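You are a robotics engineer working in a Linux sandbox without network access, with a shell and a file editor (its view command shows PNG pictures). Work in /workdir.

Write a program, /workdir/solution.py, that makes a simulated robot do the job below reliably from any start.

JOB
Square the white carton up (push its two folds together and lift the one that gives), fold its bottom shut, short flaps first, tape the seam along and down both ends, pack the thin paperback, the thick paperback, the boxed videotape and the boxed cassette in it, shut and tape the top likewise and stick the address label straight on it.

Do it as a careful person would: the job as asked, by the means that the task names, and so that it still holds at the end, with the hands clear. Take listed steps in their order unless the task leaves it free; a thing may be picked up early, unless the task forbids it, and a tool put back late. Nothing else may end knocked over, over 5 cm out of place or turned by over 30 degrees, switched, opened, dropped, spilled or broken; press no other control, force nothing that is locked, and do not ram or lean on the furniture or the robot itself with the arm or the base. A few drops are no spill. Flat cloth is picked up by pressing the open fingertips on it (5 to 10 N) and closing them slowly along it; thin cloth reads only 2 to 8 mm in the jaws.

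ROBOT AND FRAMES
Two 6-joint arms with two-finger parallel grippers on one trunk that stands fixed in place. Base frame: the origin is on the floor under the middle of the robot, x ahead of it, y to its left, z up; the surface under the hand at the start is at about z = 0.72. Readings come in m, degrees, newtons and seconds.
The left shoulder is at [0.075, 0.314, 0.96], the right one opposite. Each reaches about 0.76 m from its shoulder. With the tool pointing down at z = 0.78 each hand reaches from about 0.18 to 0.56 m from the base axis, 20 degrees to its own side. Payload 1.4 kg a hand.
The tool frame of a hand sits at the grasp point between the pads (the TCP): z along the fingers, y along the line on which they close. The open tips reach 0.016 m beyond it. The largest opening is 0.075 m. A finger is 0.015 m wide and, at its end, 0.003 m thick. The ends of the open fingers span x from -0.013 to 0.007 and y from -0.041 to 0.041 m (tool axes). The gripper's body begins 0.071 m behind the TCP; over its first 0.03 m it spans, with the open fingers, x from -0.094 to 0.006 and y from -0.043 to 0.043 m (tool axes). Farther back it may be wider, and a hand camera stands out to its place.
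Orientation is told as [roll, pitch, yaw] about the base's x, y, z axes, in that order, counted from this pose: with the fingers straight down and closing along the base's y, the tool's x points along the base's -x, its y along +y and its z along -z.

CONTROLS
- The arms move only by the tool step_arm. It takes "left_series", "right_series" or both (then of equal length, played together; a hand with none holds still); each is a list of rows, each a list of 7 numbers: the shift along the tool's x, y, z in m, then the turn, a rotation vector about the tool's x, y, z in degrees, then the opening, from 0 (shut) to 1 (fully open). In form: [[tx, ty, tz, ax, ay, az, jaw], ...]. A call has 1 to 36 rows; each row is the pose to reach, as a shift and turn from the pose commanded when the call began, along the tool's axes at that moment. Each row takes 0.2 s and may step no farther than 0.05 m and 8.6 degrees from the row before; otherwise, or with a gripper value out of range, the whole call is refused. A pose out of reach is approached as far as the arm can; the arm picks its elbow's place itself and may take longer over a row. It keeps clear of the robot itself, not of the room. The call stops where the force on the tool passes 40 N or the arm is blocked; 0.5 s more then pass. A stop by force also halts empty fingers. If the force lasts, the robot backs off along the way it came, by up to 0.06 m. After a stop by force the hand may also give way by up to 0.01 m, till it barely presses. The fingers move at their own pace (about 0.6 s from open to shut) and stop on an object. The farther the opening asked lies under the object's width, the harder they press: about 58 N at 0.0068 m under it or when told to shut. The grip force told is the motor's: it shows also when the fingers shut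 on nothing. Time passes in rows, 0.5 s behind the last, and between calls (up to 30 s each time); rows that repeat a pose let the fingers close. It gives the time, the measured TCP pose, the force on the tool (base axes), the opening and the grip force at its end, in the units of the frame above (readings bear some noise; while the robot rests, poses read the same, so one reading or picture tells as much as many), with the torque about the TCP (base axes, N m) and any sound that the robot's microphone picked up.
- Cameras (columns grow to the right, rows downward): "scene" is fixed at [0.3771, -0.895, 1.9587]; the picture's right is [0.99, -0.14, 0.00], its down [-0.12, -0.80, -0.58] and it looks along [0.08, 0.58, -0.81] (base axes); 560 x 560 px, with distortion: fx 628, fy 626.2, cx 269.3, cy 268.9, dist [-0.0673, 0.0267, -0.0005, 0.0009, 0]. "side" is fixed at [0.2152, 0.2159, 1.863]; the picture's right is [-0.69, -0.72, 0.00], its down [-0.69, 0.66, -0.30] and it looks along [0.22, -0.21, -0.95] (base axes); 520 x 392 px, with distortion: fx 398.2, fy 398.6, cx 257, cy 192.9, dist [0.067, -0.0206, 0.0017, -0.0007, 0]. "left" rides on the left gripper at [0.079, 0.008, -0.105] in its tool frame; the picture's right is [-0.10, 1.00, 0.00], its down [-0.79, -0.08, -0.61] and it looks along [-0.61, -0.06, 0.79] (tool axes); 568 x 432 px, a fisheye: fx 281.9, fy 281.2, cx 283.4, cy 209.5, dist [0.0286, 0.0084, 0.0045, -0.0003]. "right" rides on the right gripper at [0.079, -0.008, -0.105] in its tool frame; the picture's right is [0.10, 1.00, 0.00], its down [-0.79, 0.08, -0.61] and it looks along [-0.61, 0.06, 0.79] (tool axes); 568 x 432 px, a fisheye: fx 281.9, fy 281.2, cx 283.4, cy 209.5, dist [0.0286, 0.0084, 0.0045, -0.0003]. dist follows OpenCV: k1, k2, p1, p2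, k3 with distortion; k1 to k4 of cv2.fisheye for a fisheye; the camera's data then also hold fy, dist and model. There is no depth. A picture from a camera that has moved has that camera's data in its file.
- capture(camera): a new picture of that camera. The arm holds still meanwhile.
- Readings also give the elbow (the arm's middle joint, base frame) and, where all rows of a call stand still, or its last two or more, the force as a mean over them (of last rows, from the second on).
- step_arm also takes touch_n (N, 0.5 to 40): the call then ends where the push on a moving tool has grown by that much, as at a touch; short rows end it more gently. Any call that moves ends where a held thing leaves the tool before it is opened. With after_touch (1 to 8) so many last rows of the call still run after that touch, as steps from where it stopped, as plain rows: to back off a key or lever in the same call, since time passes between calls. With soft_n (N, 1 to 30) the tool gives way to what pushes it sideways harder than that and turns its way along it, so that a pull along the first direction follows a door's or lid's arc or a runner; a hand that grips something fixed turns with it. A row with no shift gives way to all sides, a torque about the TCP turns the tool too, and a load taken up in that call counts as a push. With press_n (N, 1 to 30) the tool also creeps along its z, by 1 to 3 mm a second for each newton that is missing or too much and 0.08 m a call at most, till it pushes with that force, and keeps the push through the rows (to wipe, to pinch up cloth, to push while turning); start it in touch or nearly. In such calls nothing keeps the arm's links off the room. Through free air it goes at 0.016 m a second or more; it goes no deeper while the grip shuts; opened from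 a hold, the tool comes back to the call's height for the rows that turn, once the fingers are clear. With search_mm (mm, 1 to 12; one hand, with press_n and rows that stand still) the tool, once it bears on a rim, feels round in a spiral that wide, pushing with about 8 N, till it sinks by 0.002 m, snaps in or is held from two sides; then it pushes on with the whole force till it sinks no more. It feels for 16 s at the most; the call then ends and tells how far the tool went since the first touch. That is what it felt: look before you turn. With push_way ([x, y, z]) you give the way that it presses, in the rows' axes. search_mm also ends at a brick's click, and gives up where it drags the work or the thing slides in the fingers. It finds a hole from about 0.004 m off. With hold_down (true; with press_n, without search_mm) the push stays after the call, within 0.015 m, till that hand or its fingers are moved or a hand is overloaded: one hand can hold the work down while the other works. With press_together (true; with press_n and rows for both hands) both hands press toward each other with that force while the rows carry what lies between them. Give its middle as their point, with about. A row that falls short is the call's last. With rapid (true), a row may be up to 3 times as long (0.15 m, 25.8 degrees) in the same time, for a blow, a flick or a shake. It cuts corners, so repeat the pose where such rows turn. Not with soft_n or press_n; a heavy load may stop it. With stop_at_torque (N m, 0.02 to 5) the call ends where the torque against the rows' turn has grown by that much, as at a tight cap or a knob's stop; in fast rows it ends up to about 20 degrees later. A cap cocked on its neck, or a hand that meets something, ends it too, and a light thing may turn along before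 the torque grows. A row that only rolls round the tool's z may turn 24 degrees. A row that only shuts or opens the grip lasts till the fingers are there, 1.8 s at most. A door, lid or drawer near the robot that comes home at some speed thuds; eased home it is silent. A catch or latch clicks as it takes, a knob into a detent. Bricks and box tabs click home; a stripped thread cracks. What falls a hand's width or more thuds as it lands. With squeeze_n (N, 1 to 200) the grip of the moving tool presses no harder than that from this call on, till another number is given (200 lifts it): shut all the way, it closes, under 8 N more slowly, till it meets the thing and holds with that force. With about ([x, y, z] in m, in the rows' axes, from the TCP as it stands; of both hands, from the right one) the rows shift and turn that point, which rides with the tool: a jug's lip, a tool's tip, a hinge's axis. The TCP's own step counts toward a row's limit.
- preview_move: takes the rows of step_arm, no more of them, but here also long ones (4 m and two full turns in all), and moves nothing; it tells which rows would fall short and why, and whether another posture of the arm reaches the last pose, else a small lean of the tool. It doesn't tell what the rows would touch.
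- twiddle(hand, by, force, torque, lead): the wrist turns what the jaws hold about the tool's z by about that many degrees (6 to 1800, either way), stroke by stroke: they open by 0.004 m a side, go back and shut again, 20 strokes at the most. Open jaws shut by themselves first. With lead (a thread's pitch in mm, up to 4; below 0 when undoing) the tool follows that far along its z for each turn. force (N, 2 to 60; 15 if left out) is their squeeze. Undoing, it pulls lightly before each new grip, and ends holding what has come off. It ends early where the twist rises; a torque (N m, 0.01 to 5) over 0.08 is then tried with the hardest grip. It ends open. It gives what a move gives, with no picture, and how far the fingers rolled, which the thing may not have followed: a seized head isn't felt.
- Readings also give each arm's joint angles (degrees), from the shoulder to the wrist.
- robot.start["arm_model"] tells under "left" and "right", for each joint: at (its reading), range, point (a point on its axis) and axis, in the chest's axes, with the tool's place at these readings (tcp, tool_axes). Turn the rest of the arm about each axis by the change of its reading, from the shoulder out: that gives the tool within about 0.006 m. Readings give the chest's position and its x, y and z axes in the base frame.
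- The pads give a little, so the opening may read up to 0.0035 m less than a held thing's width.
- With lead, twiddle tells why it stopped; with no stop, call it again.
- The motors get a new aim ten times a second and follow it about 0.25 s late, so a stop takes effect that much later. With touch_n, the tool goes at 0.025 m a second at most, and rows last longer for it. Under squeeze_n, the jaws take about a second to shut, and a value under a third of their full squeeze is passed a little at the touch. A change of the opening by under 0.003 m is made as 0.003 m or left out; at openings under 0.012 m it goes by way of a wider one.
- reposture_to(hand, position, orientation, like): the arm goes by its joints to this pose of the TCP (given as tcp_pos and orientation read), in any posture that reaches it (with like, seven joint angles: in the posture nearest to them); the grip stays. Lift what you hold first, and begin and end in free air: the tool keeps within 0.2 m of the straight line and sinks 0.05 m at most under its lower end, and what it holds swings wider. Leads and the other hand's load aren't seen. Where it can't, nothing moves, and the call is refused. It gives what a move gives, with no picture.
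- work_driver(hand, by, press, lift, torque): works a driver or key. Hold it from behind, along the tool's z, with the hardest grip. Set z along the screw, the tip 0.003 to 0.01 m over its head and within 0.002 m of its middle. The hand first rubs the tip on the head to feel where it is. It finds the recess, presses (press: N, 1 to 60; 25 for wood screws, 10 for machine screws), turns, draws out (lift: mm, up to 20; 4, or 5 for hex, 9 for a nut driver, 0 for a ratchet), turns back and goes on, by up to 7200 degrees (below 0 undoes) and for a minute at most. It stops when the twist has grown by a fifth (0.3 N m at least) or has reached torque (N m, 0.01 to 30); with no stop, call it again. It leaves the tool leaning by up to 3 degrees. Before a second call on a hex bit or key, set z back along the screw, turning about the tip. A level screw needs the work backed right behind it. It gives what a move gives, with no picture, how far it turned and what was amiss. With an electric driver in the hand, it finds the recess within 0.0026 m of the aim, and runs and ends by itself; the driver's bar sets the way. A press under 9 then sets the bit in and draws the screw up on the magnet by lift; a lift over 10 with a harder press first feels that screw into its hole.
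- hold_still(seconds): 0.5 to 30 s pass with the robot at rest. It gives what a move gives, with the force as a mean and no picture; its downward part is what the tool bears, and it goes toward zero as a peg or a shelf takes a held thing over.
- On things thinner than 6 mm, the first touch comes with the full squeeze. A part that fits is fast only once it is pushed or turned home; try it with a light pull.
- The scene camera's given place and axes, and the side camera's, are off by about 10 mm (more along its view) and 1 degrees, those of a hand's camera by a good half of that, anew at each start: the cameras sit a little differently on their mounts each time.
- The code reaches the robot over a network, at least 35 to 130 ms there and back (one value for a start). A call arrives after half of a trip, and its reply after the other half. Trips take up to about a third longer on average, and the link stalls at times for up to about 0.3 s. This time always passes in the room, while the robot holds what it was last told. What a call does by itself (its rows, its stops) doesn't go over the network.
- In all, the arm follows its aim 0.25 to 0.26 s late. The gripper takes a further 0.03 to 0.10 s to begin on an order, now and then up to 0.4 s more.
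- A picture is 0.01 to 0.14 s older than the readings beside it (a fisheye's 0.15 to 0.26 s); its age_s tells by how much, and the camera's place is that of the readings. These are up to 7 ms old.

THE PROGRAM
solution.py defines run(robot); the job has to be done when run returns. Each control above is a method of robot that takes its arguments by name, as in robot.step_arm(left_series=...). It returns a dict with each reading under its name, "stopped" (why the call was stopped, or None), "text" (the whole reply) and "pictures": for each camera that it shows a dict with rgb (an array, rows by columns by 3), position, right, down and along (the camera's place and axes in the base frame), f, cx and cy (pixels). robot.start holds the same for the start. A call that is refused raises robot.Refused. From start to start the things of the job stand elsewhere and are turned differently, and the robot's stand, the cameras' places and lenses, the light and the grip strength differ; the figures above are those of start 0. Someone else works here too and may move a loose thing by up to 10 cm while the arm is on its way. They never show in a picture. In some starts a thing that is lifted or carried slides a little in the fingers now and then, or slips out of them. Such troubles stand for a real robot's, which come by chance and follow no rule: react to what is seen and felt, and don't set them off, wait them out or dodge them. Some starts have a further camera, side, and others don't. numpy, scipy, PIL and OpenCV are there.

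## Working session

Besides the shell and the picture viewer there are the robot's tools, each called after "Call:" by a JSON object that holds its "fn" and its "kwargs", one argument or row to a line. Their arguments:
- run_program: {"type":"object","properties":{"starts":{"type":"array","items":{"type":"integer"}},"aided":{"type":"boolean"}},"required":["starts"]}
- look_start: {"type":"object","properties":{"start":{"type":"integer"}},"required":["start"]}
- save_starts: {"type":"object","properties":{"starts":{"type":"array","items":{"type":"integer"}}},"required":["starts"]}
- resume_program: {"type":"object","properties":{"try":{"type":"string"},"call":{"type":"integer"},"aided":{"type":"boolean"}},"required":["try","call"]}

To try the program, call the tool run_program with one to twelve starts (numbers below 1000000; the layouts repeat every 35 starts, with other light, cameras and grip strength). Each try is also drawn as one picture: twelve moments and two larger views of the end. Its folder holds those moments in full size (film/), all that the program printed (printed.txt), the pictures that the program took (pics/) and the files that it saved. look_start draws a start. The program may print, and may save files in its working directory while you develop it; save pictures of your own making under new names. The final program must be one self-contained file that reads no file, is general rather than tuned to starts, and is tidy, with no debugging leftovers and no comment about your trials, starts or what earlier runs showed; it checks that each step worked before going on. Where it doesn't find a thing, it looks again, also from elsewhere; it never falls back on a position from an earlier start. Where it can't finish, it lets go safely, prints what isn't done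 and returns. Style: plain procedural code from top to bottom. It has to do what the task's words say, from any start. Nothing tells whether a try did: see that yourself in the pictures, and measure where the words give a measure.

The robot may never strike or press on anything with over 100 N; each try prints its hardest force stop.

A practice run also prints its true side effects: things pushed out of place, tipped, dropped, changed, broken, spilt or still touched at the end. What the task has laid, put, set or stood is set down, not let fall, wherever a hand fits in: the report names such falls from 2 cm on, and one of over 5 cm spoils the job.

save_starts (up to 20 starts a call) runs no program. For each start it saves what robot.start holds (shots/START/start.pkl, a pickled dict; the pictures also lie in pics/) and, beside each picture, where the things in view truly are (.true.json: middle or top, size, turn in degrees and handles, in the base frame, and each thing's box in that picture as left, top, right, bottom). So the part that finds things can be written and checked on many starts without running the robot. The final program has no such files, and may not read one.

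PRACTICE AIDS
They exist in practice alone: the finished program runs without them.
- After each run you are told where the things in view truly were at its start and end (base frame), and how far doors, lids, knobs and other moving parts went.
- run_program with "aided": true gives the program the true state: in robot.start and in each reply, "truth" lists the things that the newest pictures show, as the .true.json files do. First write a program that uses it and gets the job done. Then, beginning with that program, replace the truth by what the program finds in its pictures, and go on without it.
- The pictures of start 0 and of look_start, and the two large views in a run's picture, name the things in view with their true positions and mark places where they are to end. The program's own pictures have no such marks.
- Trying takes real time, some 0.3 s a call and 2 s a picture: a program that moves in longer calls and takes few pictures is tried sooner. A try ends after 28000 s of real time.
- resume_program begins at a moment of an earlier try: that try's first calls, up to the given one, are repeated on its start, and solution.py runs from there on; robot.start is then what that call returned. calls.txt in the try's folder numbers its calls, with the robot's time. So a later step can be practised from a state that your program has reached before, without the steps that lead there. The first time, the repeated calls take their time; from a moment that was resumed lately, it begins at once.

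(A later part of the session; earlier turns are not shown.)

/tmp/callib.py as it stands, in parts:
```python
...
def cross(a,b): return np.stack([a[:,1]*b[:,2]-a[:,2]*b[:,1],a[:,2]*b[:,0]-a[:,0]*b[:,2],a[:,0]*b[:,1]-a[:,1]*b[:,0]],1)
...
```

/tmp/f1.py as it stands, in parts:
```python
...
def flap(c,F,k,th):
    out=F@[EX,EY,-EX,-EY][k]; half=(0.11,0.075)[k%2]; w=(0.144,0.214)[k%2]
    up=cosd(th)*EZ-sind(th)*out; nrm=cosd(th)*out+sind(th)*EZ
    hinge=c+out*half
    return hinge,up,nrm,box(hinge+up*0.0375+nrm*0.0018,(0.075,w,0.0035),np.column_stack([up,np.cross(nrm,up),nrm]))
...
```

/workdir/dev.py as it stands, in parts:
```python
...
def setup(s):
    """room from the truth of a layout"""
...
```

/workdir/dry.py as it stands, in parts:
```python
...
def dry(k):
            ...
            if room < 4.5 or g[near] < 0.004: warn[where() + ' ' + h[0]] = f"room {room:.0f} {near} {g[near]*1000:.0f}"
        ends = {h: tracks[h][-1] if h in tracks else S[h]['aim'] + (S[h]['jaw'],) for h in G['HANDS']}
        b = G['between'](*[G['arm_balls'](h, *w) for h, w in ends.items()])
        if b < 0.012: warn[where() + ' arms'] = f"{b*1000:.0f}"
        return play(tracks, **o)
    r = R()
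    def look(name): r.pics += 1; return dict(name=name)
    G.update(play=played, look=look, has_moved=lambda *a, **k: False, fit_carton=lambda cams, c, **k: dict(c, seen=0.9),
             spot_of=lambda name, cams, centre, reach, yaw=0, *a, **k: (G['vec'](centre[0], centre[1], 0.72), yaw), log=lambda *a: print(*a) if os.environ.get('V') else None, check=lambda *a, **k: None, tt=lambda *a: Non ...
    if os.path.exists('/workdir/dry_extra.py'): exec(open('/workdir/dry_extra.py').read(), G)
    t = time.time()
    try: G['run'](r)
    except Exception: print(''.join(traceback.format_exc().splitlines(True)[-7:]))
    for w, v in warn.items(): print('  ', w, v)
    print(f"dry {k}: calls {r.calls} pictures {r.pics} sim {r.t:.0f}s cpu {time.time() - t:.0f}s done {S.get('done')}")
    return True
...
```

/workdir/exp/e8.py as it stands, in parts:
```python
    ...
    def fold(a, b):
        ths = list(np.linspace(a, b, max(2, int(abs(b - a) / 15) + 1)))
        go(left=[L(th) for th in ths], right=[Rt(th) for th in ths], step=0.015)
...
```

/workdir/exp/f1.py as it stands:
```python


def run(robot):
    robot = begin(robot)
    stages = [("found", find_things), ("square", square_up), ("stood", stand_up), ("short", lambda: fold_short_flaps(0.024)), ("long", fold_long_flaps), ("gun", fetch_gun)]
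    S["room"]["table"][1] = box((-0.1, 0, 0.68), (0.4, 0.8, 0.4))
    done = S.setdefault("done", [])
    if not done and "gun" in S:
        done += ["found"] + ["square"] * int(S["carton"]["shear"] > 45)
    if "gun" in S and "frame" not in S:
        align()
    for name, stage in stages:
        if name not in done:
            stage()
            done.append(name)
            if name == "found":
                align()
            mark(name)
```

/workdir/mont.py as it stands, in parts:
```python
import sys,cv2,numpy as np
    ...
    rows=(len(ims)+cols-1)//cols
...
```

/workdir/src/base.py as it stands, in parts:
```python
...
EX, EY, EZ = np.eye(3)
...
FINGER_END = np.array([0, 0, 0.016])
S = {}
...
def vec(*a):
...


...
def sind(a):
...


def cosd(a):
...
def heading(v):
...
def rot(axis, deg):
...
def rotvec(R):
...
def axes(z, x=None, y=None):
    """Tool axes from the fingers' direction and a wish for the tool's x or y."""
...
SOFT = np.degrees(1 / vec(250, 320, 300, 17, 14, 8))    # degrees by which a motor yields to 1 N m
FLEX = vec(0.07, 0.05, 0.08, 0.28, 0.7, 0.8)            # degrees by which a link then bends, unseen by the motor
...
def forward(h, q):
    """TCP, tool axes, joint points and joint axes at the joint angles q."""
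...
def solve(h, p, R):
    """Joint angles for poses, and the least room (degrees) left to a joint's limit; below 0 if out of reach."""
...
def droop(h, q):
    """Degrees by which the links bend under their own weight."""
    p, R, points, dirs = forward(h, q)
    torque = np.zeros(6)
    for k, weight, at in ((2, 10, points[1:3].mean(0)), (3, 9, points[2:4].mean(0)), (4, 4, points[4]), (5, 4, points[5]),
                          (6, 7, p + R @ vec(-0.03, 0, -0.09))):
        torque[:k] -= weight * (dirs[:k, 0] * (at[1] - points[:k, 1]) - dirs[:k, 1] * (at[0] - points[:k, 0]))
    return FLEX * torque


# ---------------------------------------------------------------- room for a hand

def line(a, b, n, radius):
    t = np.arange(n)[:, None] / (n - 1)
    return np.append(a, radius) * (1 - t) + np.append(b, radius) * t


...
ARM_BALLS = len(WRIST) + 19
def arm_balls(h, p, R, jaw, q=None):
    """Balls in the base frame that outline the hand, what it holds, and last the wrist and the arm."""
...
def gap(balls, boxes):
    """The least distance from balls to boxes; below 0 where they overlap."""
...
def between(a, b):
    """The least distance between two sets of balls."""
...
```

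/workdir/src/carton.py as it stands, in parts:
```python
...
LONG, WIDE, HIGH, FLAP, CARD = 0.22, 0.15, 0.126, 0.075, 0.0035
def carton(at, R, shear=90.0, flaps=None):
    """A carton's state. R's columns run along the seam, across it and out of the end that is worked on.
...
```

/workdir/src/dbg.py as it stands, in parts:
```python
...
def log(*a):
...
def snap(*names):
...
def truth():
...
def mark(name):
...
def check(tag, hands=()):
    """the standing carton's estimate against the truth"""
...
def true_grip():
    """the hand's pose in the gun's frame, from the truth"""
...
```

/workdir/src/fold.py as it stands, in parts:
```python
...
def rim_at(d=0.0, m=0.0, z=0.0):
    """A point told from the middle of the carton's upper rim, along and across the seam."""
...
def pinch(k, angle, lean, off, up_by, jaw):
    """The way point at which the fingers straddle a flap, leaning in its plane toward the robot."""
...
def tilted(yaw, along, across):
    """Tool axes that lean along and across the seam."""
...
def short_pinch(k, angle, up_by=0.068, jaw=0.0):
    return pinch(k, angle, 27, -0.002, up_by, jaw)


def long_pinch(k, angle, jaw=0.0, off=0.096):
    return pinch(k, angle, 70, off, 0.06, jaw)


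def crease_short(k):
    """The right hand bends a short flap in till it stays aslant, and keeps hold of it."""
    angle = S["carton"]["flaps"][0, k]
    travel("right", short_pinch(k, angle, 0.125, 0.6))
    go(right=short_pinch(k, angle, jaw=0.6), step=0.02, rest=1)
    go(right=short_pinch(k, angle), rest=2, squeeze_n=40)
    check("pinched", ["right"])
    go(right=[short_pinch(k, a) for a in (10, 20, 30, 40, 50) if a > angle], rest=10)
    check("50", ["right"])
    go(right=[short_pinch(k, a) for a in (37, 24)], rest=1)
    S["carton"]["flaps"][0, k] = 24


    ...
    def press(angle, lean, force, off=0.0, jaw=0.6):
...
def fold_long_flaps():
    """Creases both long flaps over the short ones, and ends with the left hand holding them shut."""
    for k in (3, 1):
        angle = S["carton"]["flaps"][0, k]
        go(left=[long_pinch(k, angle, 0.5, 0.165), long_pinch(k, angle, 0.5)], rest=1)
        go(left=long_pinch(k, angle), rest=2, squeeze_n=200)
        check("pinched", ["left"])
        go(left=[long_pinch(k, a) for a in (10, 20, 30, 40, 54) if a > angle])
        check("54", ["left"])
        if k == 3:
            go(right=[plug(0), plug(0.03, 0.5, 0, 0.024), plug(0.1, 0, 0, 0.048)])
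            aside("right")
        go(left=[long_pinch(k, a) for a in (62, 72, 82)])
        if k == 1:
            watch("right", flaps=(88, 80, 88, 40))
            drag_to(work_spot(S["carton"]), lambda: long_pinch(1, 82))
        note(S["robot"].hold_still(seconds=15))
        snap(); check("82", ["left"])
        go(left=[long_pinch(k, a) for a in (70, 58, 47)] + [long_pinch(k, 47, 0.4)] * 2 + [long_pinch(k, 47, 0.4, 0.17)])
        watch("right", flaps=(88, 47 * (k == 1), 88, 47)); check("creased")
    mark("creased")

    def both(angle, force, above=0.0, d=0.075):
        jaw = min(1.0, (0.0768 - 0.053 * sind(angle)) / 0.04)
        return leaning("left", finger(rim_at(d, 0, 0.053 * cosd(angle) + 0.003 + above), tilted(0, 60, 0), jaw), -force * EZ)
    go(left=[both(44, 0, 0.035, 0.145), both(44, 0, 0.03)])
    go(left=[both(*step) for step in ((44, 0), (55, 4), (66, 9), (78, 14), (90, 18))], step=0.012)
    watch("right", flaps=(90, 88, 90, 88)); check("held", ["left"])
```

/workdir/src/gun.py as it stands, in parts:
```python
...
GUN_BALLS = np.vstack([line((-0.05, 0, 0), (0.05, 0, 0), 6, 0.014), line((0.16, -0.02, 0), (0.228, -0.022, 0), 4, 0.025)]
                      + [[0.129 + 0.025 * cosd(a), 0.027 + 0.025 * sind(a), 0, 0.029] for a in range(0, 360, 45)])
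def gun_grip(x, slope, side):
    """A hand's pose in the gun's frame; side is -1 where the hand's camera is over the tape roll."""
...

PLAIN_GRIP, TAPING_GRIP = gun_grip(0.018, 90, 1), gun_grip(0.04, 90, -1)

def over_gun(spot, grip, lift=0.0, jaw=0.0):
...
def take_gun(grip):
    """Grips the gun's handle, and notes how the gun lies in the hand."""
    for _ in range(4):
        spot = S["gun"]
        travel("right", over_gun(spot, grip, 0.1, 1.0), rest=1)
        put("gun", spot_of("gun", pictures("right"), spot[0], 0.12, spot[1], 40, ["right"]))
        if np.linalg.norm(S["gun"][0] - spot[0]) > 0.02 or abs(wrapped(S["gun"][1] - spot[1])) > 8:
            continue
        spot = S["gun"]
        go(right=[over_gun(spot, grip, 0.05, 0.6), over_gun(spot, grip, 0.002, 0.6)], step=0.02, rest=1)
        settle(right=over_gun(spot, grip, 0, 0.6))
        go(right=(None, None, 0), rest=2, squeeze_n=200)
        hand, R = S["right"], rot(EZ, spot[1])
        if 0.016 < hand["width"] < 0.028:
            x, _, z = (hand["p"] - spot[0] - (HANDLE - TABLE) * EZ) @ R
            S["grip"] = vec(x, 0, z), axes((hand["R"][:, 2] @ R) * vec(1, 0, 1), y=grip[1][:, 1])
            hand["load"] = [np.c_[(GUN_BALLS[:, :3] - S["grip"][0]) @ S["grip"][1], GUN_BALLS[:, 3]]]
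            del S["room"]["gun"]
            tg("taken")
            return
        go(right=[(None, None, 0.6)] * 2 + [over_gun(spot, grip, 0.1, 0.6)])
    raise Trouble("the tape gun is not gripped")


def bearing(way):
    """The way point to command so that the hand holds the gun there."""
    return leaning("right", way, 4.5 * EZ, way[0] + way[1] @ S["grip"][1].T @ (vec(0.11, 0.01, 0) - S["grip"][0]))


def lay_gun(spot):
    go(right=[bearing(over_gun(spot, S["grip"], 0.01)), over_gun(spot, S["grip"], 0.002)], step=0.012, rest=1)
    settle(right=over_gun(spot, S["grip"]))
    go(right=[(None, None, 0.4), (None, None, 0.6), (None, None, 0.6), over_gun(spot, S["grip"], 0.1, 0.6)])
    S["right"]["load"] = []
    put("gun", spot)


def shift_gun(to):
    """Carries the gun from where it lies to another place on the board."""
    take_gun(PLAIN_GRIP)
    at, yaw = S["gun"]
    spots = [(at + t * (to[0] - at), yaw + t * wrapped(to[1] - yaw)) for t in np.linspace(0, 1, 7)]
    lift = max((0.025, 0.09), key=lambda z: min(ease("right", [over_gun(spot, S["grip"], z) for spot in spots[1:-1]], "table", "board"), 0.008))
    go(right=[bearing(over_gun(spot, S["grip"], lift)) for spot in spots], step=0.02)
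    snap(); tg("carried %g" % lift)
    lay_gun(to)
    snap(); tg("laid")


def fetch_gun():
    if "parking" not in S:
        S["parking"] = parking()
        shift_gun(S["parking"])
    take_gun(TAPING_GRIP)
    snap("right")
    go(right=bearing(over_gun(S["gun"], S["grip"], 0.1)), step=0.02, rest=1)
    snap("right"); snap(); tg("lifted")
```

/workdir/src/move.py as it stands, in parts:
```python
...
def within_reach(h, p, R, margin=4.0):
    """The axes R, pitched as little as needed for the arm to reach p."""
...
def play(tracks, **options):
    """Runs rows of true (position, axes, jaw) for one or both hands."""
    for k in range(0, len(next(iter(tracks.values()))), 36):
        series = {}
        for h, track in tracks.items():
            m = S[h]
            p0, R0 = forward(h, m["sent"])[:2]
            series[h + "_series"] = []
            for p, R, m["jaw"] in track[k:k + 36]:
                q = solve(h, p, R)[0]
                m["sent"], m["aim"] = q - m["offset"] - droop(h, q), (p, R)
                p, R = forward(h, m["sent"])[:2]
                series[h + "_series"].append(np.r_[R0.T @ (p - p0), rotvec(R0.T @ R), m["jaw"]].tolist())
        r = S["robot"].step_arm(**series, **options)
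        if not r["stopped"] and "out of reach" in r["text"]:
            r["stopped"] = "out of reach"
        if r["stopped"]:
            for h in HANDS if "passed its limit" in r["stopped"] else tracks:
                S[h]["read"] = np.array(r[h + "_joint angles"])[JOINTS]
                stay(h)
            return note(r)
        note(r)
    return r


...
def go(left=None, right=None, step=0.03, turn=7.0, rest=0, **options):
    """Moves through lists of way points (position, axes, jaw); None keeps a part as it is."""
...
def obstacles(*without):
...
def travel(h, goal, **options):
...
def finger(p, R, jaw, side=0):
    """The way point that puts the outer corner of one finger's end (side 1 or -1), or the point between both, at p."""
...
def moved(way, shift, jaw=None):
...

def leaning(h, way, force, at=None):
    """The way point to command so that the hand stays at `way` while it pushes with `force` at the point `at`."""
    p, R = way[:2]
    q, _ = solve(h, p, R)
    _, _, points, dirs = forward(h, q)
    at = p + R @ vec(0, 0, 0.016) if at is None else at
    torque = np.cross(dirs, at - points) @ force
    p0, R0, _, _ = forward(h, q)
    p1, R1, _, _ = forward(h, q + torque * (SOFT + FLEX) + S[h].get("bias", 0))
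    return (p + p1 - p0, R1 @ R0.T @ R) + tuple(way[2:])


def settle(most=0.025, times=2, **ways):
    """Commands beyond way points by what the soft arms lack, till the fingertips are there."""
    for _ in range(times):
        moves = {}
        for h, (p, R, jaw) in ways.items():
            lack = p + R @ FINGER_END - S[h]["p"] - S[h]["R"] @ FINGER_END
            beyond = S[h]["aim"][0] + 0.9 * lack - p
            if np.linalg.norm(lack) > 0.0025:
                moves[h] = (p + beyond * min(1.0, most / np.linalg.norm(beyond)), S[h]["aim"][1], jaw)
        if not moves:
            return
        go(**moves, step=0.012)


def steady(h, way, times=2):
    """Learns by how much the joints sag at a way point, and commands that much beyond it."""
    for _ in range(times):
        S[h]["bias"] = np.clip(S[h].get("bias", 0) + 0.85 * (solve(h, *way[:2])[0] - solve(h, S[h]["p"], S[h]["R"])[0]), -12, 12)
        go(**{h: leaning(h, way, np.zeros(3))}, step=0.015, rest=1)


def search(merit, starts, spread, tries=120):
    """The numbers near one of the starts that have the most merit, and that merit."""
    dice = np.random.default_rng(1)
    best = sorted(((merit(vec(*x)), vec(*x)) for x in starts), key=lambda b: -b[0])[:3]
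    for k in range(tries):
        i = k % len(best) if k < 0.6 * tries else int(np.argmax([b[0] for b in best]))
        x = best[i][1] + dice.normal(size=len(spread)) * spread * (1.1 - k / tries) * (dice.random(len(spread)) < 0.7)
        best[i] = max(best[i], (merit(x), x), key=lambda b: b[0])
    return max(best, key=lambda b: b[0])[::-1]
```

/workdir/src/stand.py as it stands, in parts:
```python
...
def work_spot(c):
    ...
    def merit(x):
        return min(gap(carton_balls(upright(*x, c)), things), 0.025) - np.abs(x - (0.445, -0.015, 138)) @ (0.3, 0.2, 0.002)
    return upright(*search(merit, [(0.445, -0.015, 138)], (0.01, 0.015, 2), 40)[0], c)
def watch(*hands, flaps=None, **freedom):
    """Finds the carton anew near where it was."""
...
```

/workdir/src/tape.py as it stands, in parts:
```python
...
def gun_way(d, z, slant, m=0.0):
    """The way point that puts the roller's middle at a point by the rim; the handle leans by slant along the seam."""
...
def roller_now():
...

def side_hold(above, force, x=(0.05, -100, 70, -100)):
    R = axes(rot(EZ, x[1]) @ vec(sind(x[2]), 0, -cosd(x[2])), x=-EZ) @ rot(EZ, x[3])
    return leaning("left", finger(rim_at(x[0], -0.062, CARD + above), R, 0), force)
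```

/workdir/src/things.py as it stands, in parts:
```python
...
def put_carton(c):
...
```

```bash
cd /workdir; cat > /tmp/t2.py <<'E'
exec(open('/workdir/dev.py').read())
setup(9)
def need(h,w): return np.linalg.norm(rotvec(within_reach(h,w[0],w[1],3)@w[1].T))
for z,name in ((0.858,'bottom'),(0.7865,'top')):
  print(name,' pitch needed: short0 (27,38) short2 (27,38) | far at 72 lean 50,60,70,82@70 | near lean 60,70,80, 82@70')
  for x,y in ((0.45,-0.015),(0.45,-0.05),(0.48,-0.03),(0.51,-0.03)):
    for az in (120,130,140):
        S['carton']=carton((x,y,z),rot(EZ,az))
        f=lambda v:' '.join('%2.0f'%a for a in v)
        print(x,y,az,f([max(need('right',pinch(k,a,l,0,0.068,0)) for a in (0,50)) for k in (0,2) for l in (27,38)]),'|',
              f([need('left',pinch(3,a,l,0.096,0.06,0)) for a,l in ((72,50),(72,60),(72,70),(82,70))]),'|',f([need('left',pinch(1,a,l,0.096,0.06,0)) for a,l in ((72,60),(72,70),(72,80),(82,70))]))
E
python3 /tmp/t2.py
```

```text
bottom  pitch needed: short0 (27,38) short2 (27,38) | far at 72 lean 50,60,70,82@70 | near lean 60,70,80, 82@70
0.45 -0.015 120  0  0  0  0 |  0  0  0  3 |  0  0  0  0
0.45 -0.015 130  0  0  0  0 |  0  0  0  3 |  0  0  0  0
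0.45 -0.015 140  0  0  2  0 |  0  0  0  1 |  0  0  0  1
0.45 -0.05 120  0  0  0  0 |  0  0  0  2 |  0  0  0  0
0.45 -0.05 130  0  0  0  0 |  0  0  0  1 |  0  0  0  0
0.45 -0.05 140  0  0  0  0 |  0  0  0  0 |  0  0  0  0
0.48 -0.03 120  0  0  0  0 |  0  0  0  1 |  0  0  0  0
0.48 -0.03 130  0  0  2  0 |  0  0  0  1 |  0  0  0  0
0.48 -0.03 140  0  0  6  0 |  0  0  0  0 |  0  0  0  0
0.51 -0.03 120  4  0  3  0 |  0  0  0  0 |  0  0  0  0
0.51 -0.03 130  0  0  8  0 |  0  0  0  0 |  0  0  0  0
0.51 -0.03 140  6  0 12  3 |  0  0  0  0 |  0  0  0  0
top  pitch needed: short0 (27,38) short2 (27,38) | far at 72 lean 50,60,70,82@70 | near lean 60,70,80, 82@70
0.45 -0.015 120  0  0  0  0 |  0  3  7 13 |  0  0  2  0
0.45 -0.015 130  0  0  0  0 |  0  2  7 12 |  0  0  6  5
0.45 -0.015 140  0  0  0  0 |  0  0  5 10 |  0  4  9  9
0.45 -0.05 120  0  0  0  0 |  0  1  5 11 |  0  0  2  0
0.45 -0.05 130  0  0  0  0 |  0  0  4 10 |  0  0  6  5
0.45 -0.05 140  0  0  0  0 |  0  0  2  7 |  0  3  8  8
0.48 -0.03 120  0  0  0  0 |  0  1  4 10 |  0  0  0  0
0.48 -0.03 130  0  0  0  0 |  0  0  4  9 |  0  0  4  2
0.48 -0.03 140  0  0  0  0 |  0  0  2  7 |  0  1  6  6
0.51 -0.03 120  0  0  0  0 |  0  0  2  7 |  0  0  0  0
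0.51 -0.03 130  0  0  0  0 |  0  0  2  7 |  0  0  1  0
0.51 -0.03 140  0  0  5  0 |  0  0  1  6 |  0  0  4  3
```

```bash
cd /workdir; cat > /tmp/t2.py <<'E'
exec(open('/workdir/dev.py').read())
setup(22)
S['grip']=gun_grip(0.04,88,-1); S['right']['load']=[np.c_[(GUN_BALLS[:, :3] - S["grip"][0]) @ S["grip"][1], GUN_BALLS[:, 3]]]
for z,name in ((0.858,'bottom'),(0.7865,'top')):
  for x,y in ((0.43,-0.015),(0.46,-0.03),(0.46,0.0)):
    for az in (126,132,138):
        put_carton(carton((x,y,z),rot(EZ,az),90,[[90]*4,[0 if z>0.8 else 90]*4]))
        W=[gun_way(-0.01,0.0155,5),gun_way(0.05,0.0155,20),gun_way(0.1,0.0155,35),gun_way(0.1255,-0.01,56),gun_way(0.1255,-0.055,64),gun_way(0.1255,-0.055,30),gun_way(0.15,-0.05,30)]
        B=np.vstack([arm_balls('right',*w)[-ARM_BALLS-40:] for w in W])
        def parts(v):
            w=side_hold(0,0*EZ,v); q,r=solve('left',w[0],w[1])
            b=arm_balls('left',*w,q)
            tips=np.linalg.norm(b[:,:3]-w[0],axis=1)>0.03
            return r/600,between(b[::2],B),gap(b,obstacles('carton','table')),gap(b[tips],S['room']['carton'])+0.012
        v,mer=search(lambda v:min(parts(v))+0.05*v[0]*0,[(0.05,a,t,r) for a in (-80,-100) for t in (50,70) for r in (-100,-60,0,60)],(0.015,8,8,15),150)
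        print(name,x,y,az,v.round(2),(np.array(parts(v))*1000).round(),'right',round(min(solve('right',w[0],w[1])[1] for w in W+[gun_way(-0.15,-0.055,-66)])))
E
python3 /tmp/t2.py
```

```text
Traceback (most recent call last):
  File "/tmp/t2.py", line 16, in <module>
    print(name,x,y,az,v.round(2),(np.array(parts(v))*1000).round(),'right',round(min(solve('right',w[0],w[1])[1] for w in W+[gun_way(-0.15,-0.055,-66)])))
                                                                           ~~~~~^^^^^^^^^^^^^^^^^^^^^^^^^^^^^^^^^^^^^^^^^^^^^^^^^^^^^^^^^^^^^^^^^^^^^^^^^
TypeError: type numpy.ndarray doesn't define __round__ method
```

```bash
cd /workdir; sed -i "s/'right',round(min(\(.*\))))$/'right',np.round(min(\1)))/" /tmp/t2.py; python3 /tmp/t2.py | sed -E 's/ +/ /g; s/\. / /g'
```

```text
bottom 0.43 -0.015 126 [ 0.12 -74.37 52.79 -49.8 ] [ 69 22 117 50.] right 30.0
bottom 0.43 -0.015 132 [ 0.11 -85.03 64.33 -12.77] [44 35 70 52.] right 32.0
bottom 0.43 -0.015 138 [ 0.09 -74.17 66.11 -29.29] [ 55 37 110 43.] right 27.0
bottom 0.46 -0.03 126 [ 0.15 -84.03 47.54 -65.43] [ 68 31 113 61.] right 35.0
bottom 0.46 -0.03 132 [ 0.08 -80.15 58.52 -65.71] [ 58 35 107 40.] right 30.0
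bottom 0.46 -0.03 138 [ 0.07 -80.87 58.81 -33.44] [60 41 93 43.] right 12.0
bottom 0.46 0.0 126 [ 0.1 -88.22 71.47 3.22] [29 14 27 49.] right 35.0
bottom 0.46 0.0 132 [ 0.14 -85.91 60.82 -18.17] [46 33 76 61.] right 34.0
bottom 0.46 0.0 138 [ 0.08 -77.9 66.95 -25.93] [47 39 68 40.] right 15.0
top 0.43 -0.015 126 [ 0.17 -81.87 51.47 -69.13] [62 30 49 78.] right 22.0
top 0.43 -0.015 132 [ 0.08 -76.37 60.13 -49.12] [59 36 40 39.] right 19.0
top 0.43 -0.015 138 [ 0.06 -73.52 51.71 -61.95] [76 37 56 38.] right 13.0
top 0.46 -0.03 126 [ 0.1 -87.51 56.71 -58.56] [55 34 43 46.] right 24.0
top 0.46 -0.03 132 [ 0.06 -83.14 54.23 -59.56] [64 39 63 39.] right 17.0
top 0.46 -0.03 138 [ 0.06 -88.18 59.86 -61.49] [52 41 53 42.] right 4.0
top 0.46 0.0 126 [ 0.12 -80 58.93 -43.15] [53 30 33 51.] right 27.0
top 0.46 0.0 132 [ 0.1 -75.71 53.24 -57.25] [66 34 42 47.] right 22.0
top 0.46 0.0 138 [ 0.07 -82.76 55.84 -34.63] [60 41 41 46.] right 8.0
```

```bash
cd /workdir; python3 - <<'E'
p='src/move.py'; s=open(p).read()
s=s.replace('''m["sent"], m["aim"] = q - m["offset"] - droop(h, q), (p, R)''','''m["sent"], m["aim"] = q - m["offset"] - droop(h, q), (p, R)
                if m.get("weight"):
                    m["sent"] = m["sent"] + give(h, q, m["weight"][0] * EZ, p + R @ m["weight"][1])''')
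a=s.index('def leaning'); b=s.index('def settle')
s=s[:a]+'''def leaning(h, way, force, at=None):
    """The way point to command so that the hand stays at `way` while it pushes with `force` at the point `at`."""
    p, R = way[:2]
    q = solve(h, p, within_reach(h, p, R))[0]
    p0, R0 = forward(h, q)[:2]
    p1, R1 = forward(h, q + give(h, q, force, p + R @ FINGER_END if at is None else at))[:2]
    return (p + p1 - p0, R1 @ R0.T @ R) + tuple(way[2:])


'''+s[b:]
a=s.index('def steady'); b=s.index('def search')
s=s[:a]+s[b:]
open(p,'w').write(s)
p='src/base.py'; s=open(p).read()
s=s.replace('''    return FLEX * torque

''','''    return FLEX * torque


def give(h, q, force, at):
    """Degrees by which the joints give way while the hand pushes with a force at a point."""
    _, _, points, dirs = forward(h, q)
    return np.cross(dirs, at - points) @ force * (SOFT + FLEX)

''')
open(p,'w').write(s)
p='src/gun.py'; s=open(p).read()
a=s.index('def bearing'); b=s.index('def lay_gun')
s=s[:a]+s[b:]
s=s.replace('''            del S["room"]["gun"]''','''            hand["weight"] = 4.5, (vec(0.11, 0.01, 0) - S["grip"][0]) @ S["grip"][1]
            del S["room"]["gun"]''')
s=s.replace('''    go(right=[bearing(over_gun(spot, S["grip"], 0.01)), over_gun(spot, S["grip"], 0.002)], step=0.012, rest=1)
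    settle(right=over_gun(spot, S["grip"]))
    go(right=[(None, None, 0.4), (None, None, 0.6), (None, None, 0.6), over_gun(spot, S["grip"], 0.1, 0.6)])
    S["right"]["load"] = []
''','''    go(right=[over_gun(spot, S["grip"], 0.01), over_gun(spot, S["grip"], -0.002)], step=0.012, rest=1)
    S["right"].update(load=[], weight=None)
    go(right=[over_gun(spot, S["grip"], 0, jaw) for jaw in (0, 0, 0.4, 0.6, 0.6)] + [over_gun(spot, S["grip"], 0.1, 0.6)])
''')
s=s.replace('bearing(over_gun(spot, S["grip"], lift))','over_gun(spot, S["grip"], lift)').replace('bearing(over_gun(S["gun"], S["grip"], 0.1))','over_gun(S["gun"], S["grip"], 0.1)')
s=s.replace('gun_grip(0.04, 90, -1)','gun_grip(0.04, 88, -1)')
open(p,'w').write(s)
p='src/stand.py'; s=open(p).read()
s=s.replace("(0.445, -0.015, 138)","(0.455, -0.025, 132)")
open(p,'w').write(s)
p='src/fold.py'; s=open(p).read()
s=s.replace("return pinch(k, angle, 70, off, 0.06, jaw)","return pinch(k, angle, 69 if k == 3 else 62, off, 0.06, jaw)")
s=s.replace("return pinch(k, angle, 27, -0.002, up_by, jaw)","return pinch(k, angle, 32, -0.002, up_by, jaw)")
s=s.replace("(62, 72, 82)","(62, 70, 76)").replace("long_pinch(1, 82)","long_pinch(1, 76)").replace("(70, 58, 47)] + [long_pinch(k, 47, 0.4)] * 2 + [long_pinch(k, 47, 0.4, 0.17)]","(66, 55, 44)] + [long_pinch(k, 44, 0.4)] * 2 + [long_pinch(k, 44, 0.4, 0.17)]").replace("47 * (k == 1), 88, 47","43 * (k == 1), 88, 43").replace("flaps=(88, 80, 88, 40)","flaps=(88, 74, 88, 40)")
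s=s.replace('''        check("pinched", ["left"])\n''','').replace('''        check("54", ["left"])\n''','').replace('''    check("pinched", ["right"])\n''','').replace('''    check("50", ["right"])\n''','').replace('check("82", ["left"])','check("76")')
a=s.index('    def both(')
s=s[:a]+'''    go(left=[on_both(44, 0 * EZ, 0.035, 0.145), on_both(44, 0 * EZ, 0.03)])
    go(left=[on_both(angle, -force * EZ) for angle, force in ((44, 0), (55, 4), (66, 9), (78, 14), (90, 18))], step=0.012)
    watch("right", flaps=(90, 88, 90, 88)); check("held", ["left"])


def on_both(angle, force, above=0.0, d=0.075):
    """The left hand with a fingertip on each long flap."""
    jaw = min(1.0, (0.0768 - 0.053 * sind(angle)) / 0.04)
    return leaning("left", finger(rim_at(d, 0, 0.053 * cosd(angle) + 0.003 + above), tilted(0, 60, 0), jaw), force)
'''
open(p,'w').write(s)
p='src/tape.py'; s=open(p).read()
s=s[:s.index('def side_hold')]+'''def side_hold(force, above=0.0):
    """The left hand bearing on the far long flap, clear of the gun's track."""
    R = axes(S["carton"]["R"] @ rot(EZ, 148) @ vec(sind(58), 0, -cosd(58)), x=-EZ) @ rot(EZ, -60)
    return leaning("left", finger(rim_at(0.06, -0.062, CARD + above), R, 0), force)


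def tape_seam():
    """Lays one strip up the far end, along the seam and down the near end."""
    R = S["carton"]["R"]
    seam, wall_d, top_z = R[:, 0], LONG / 2 + CARD + 0.012, CARD + 0.012
    trim = np.zeros(3)

    def rolling(d, z, slant, press=(0, 0)):
        force = R @ vec(press[0], 0, press[1])
        return leaning("right", moved(gun_way(d, z, slant), R @ trim), force, rim_at(d, 0, z))

    def report(tag):
        snap(); g = S["grip"]; a = roller_now()
        if "blue tape gun" in truth():
            S["grip"] = true_grip()
        b = roller_now(); X = (S["right"]["R"] @ S["grip"][1].T)[:, 0]; S["grip"] = g
        log("   R", tag, np.round(1000 * a), np.round(1000 * b), "beta", round(heading((-X[2], -X @ seam))), "F", np.round(S["right"]["force"] @ R), np.round(S["left"]["force"] @ R), "trim", np.round(trim * 1000)); check(tag)
    travel("right", gun_way(-0.175, -0.045, -64))
    go(right=rolling(-0.145, -0.055, -64), step=0.012, rest=2)
    report("free")
    trim += np.clip(vec(-0.145, 0, -0.055) - roller_now(), -0.015, 0.015)
    hold = lambda push: on_both(90, -18 * EZ - push * seam)
    go(right=[rolling(-wall_d, -0.055, -64), rolling(-wall_d, -0.055, -64, (4, 0))], left=[hold(0), hold(3)], step=0.008, rest=2)
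    report("press")
    go(right=rolling(-wall_d, -0.004, -62, (4, 0)), step=0.006)
    report("up")
    corner = [(-0.112 - 0.0135 * cosd(a), 0.002 + 0.0135 * sind(a), slant, (4 * cosd(a), -4 * sind(a))) for a, slant in ((20, -54), (50, -40), (75, -30), (90, -22))]
    go(right=[rolling(*step) for step in corner], left=[hold(step[3][0] * 0.75) for step in corner], step=0.006, turn=4)
    report("corner")
    go(right=[rolling(-0.06, top_z, -10, (0, -4)), rolling(0.0, top_z, 3, (0, -4))], step=0.008)
    report("mid")
    go(left=[on_both(90, 0 * EZ, 0.01, 0.085), on_both(90, 0 * EZ, 0.035, 0.13)])
    travel("left", side_hold(0 * EZ, 0.035))
    go(left=[side_hold(0 * EZ, 0.004), side_hold(-16 * EZ)], step=0.012, rest=1)
    watch(); report("hold"); mark("hold")
    R = S["carton"]["R"]
    go(right=[rolling(0.05, top_z, 15, (0, -4)), rolling(0.1, top_z, 26, (0, -4))], step=0.008)
    report("near")
    corner = [(0.112 + 0.0135 * sind(a), 0.002 + 0.0135 * cosd(a), slant, (-4 * sind(a), -4 * cosd(a))) for a, slant in ((0, 30), (25, 38), (50, 48), (75, 56), (90, 62))]
    go(right=[rolling(*step) for step in corner], left=[side_hold(-16 * EZ - step[3][0] * 0.6 * seam) for step in corner], step=0.006, turn=4)
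    report("round")
    go(right=rolling(wall_d, -0.055, 66, (-4, 0)), step=0.006)
    report("down"); snap("left")
    go(right=[rolling(wall_d, -0.055, 48, (-3, 0)), rolling(wall_d, -0.055, 28, (-3, 0))], step=0.006, turn=5)
    report("cut")
    go(right=[rolling(0.15, -0.05, 30), rolling(0.15, 0.05, 20), rolling(0.0, 0.07, 10)], left=[side_hold(-16 * EZ)] * 3, step=0.02)
    go(left=[side_hold(0 * EZ, 0.01), side_hold(0 * EZ, 0.06)])
    snap(); snap("left"); check("off")
'''
open(p,'w').write(s)
p='exp/f1.py'; s=open(p).read()
s=s.replace('("gun", fetch_gun)]','("gun", fetch_gun), ("taped", tape_seam)]')
open(p,'w').write(s)
E
sed -i 's/tg=lambda \*a: None)/tg=lambda *a: None, true_grip=lambda: S["grip"])/' dry.py
RES="065_start9:128" ./mk.sh exp/f1.py; python3 dry.py
```

```text
   take_gun:1333<shift_gun:1358<fetch_gun:1371 r room 28 gun -9
   take_gun:1335<shift_gun:1358<fetch_gun:1371 r room 42 gun -12
   lay_gun:1350<shift_gun:1364<fetch_gun:1371 r room 49 board -2
   take_gun:1333<fetch_gun:1372 r room 6 gun -0
   take_gun:1335<fetch_gun:1372 r room 6 gun -12
dry 0: calls 42 pictures 56 sim 347s cpu 2s done ['found', 'square', 'stood', 'short', 'long', 'gun', 'taped']
```

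```bash
cd /workdir && ls && wc -l src/*.py exp/f1.py && cat mk.sh lg.sh && cat exp/f1.py
```

```text
dev.py
dry.py
exp
last.sh
lg.sh
mk.sh
mont.py
old
pics
runs
shots
solution.py
src
st.py
start0
summ.py
two.sh
txt.sh
v
  205 src/base.py
   95 src/calib.py
   71 src/cam.py
  113 src/carton.py
  169 src/dbg.py
  123 src/fold.py
   97 src/gun.py
  213 src/move.py
   70 src/see.py
  173 src/square.py
   78 src/stand.py
   70 src/tape.py
  137 src/things.py
   18 exp/f1.py
 1632 total
#!/bin/bash
# usage: [RES="run:call run:call"] mk.sh exp/file.py   (sources listed in src/ORDER)
f=$1; shift
cat $(sed 's#.*#src/&.py#' src/ORDER) src/dbg.py > solution.py
if [ -n "$RES" ]; then python3 - >> solution.py <<P
import pickle,glob,base64,zlib
out=[]
for item in "$RES".split():
    run,call=item.split(':')
    d=(glob.glob('runs/'+run) or glob.glob('runs/'+run+'_*'))[0]; best=None
    with open(d+'/states.pkl','rb') as f:
        while True:
            try: n,st=pickle.load(f)
            except EOFError: break
            if n==int(call) and not best: best=(n,st)
    assert best, item
    out.append(best)
print('_RESUME = "%s"'%base64.b64encode(zlib.compress(pickle.dumps(out))).decode())
P
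fi
cat $f >> solution.py
python3 -c "import ast;ast.parse(open('solution.py').read())"
#!/bin/bash
# usage: lg.sh [run-glob] ; env W width, X flaps to drop, G grep -v pattern
for d in $(ls -d runs/${1:-$(ls runs | tail -1 | cut -d_ -f1)}*); do echo "== $d"
cat $d/log.txt | grep -Ev "${G:-^$}" | sed -E "s/ ${X:-t}[bflr]=[-0-9.]+//g; s/ w[br]=[-0-9.]+//g; s/ tilt 90//; s/\. +/ /g; s/\.\]/]/g; s/  +/ /g; s/\b0\.([0-9])/.\1/g" | cut -c1-${W:-150}; done


def run(robot):
    robot = begin(robot)
    stages = [("found", find_things), ("square", square_up), ("stood", stand_up), ("short", lambda: fold_short_flaps(0.024)), ("long", fold_long_flaps), ("gun", fetch_gun), ("taped", tape_seam)]
    S["room"]["table"][1] = box((-0.1, 0, 0.68), (0.4, 0.8, 0.4))
    done = S.setdefault("done", [])
    if not done and "gun" in S:
        done += ["found"] + ["square"] * int(S["carton"]["shear"] > 45)
    if "gun" in S and "frame" not in S:
        align()
    for name, stage in stages:
        if name not in done:
            stage()
            done.append(name)
            if name == "found":
                align()
            mark(name)
```

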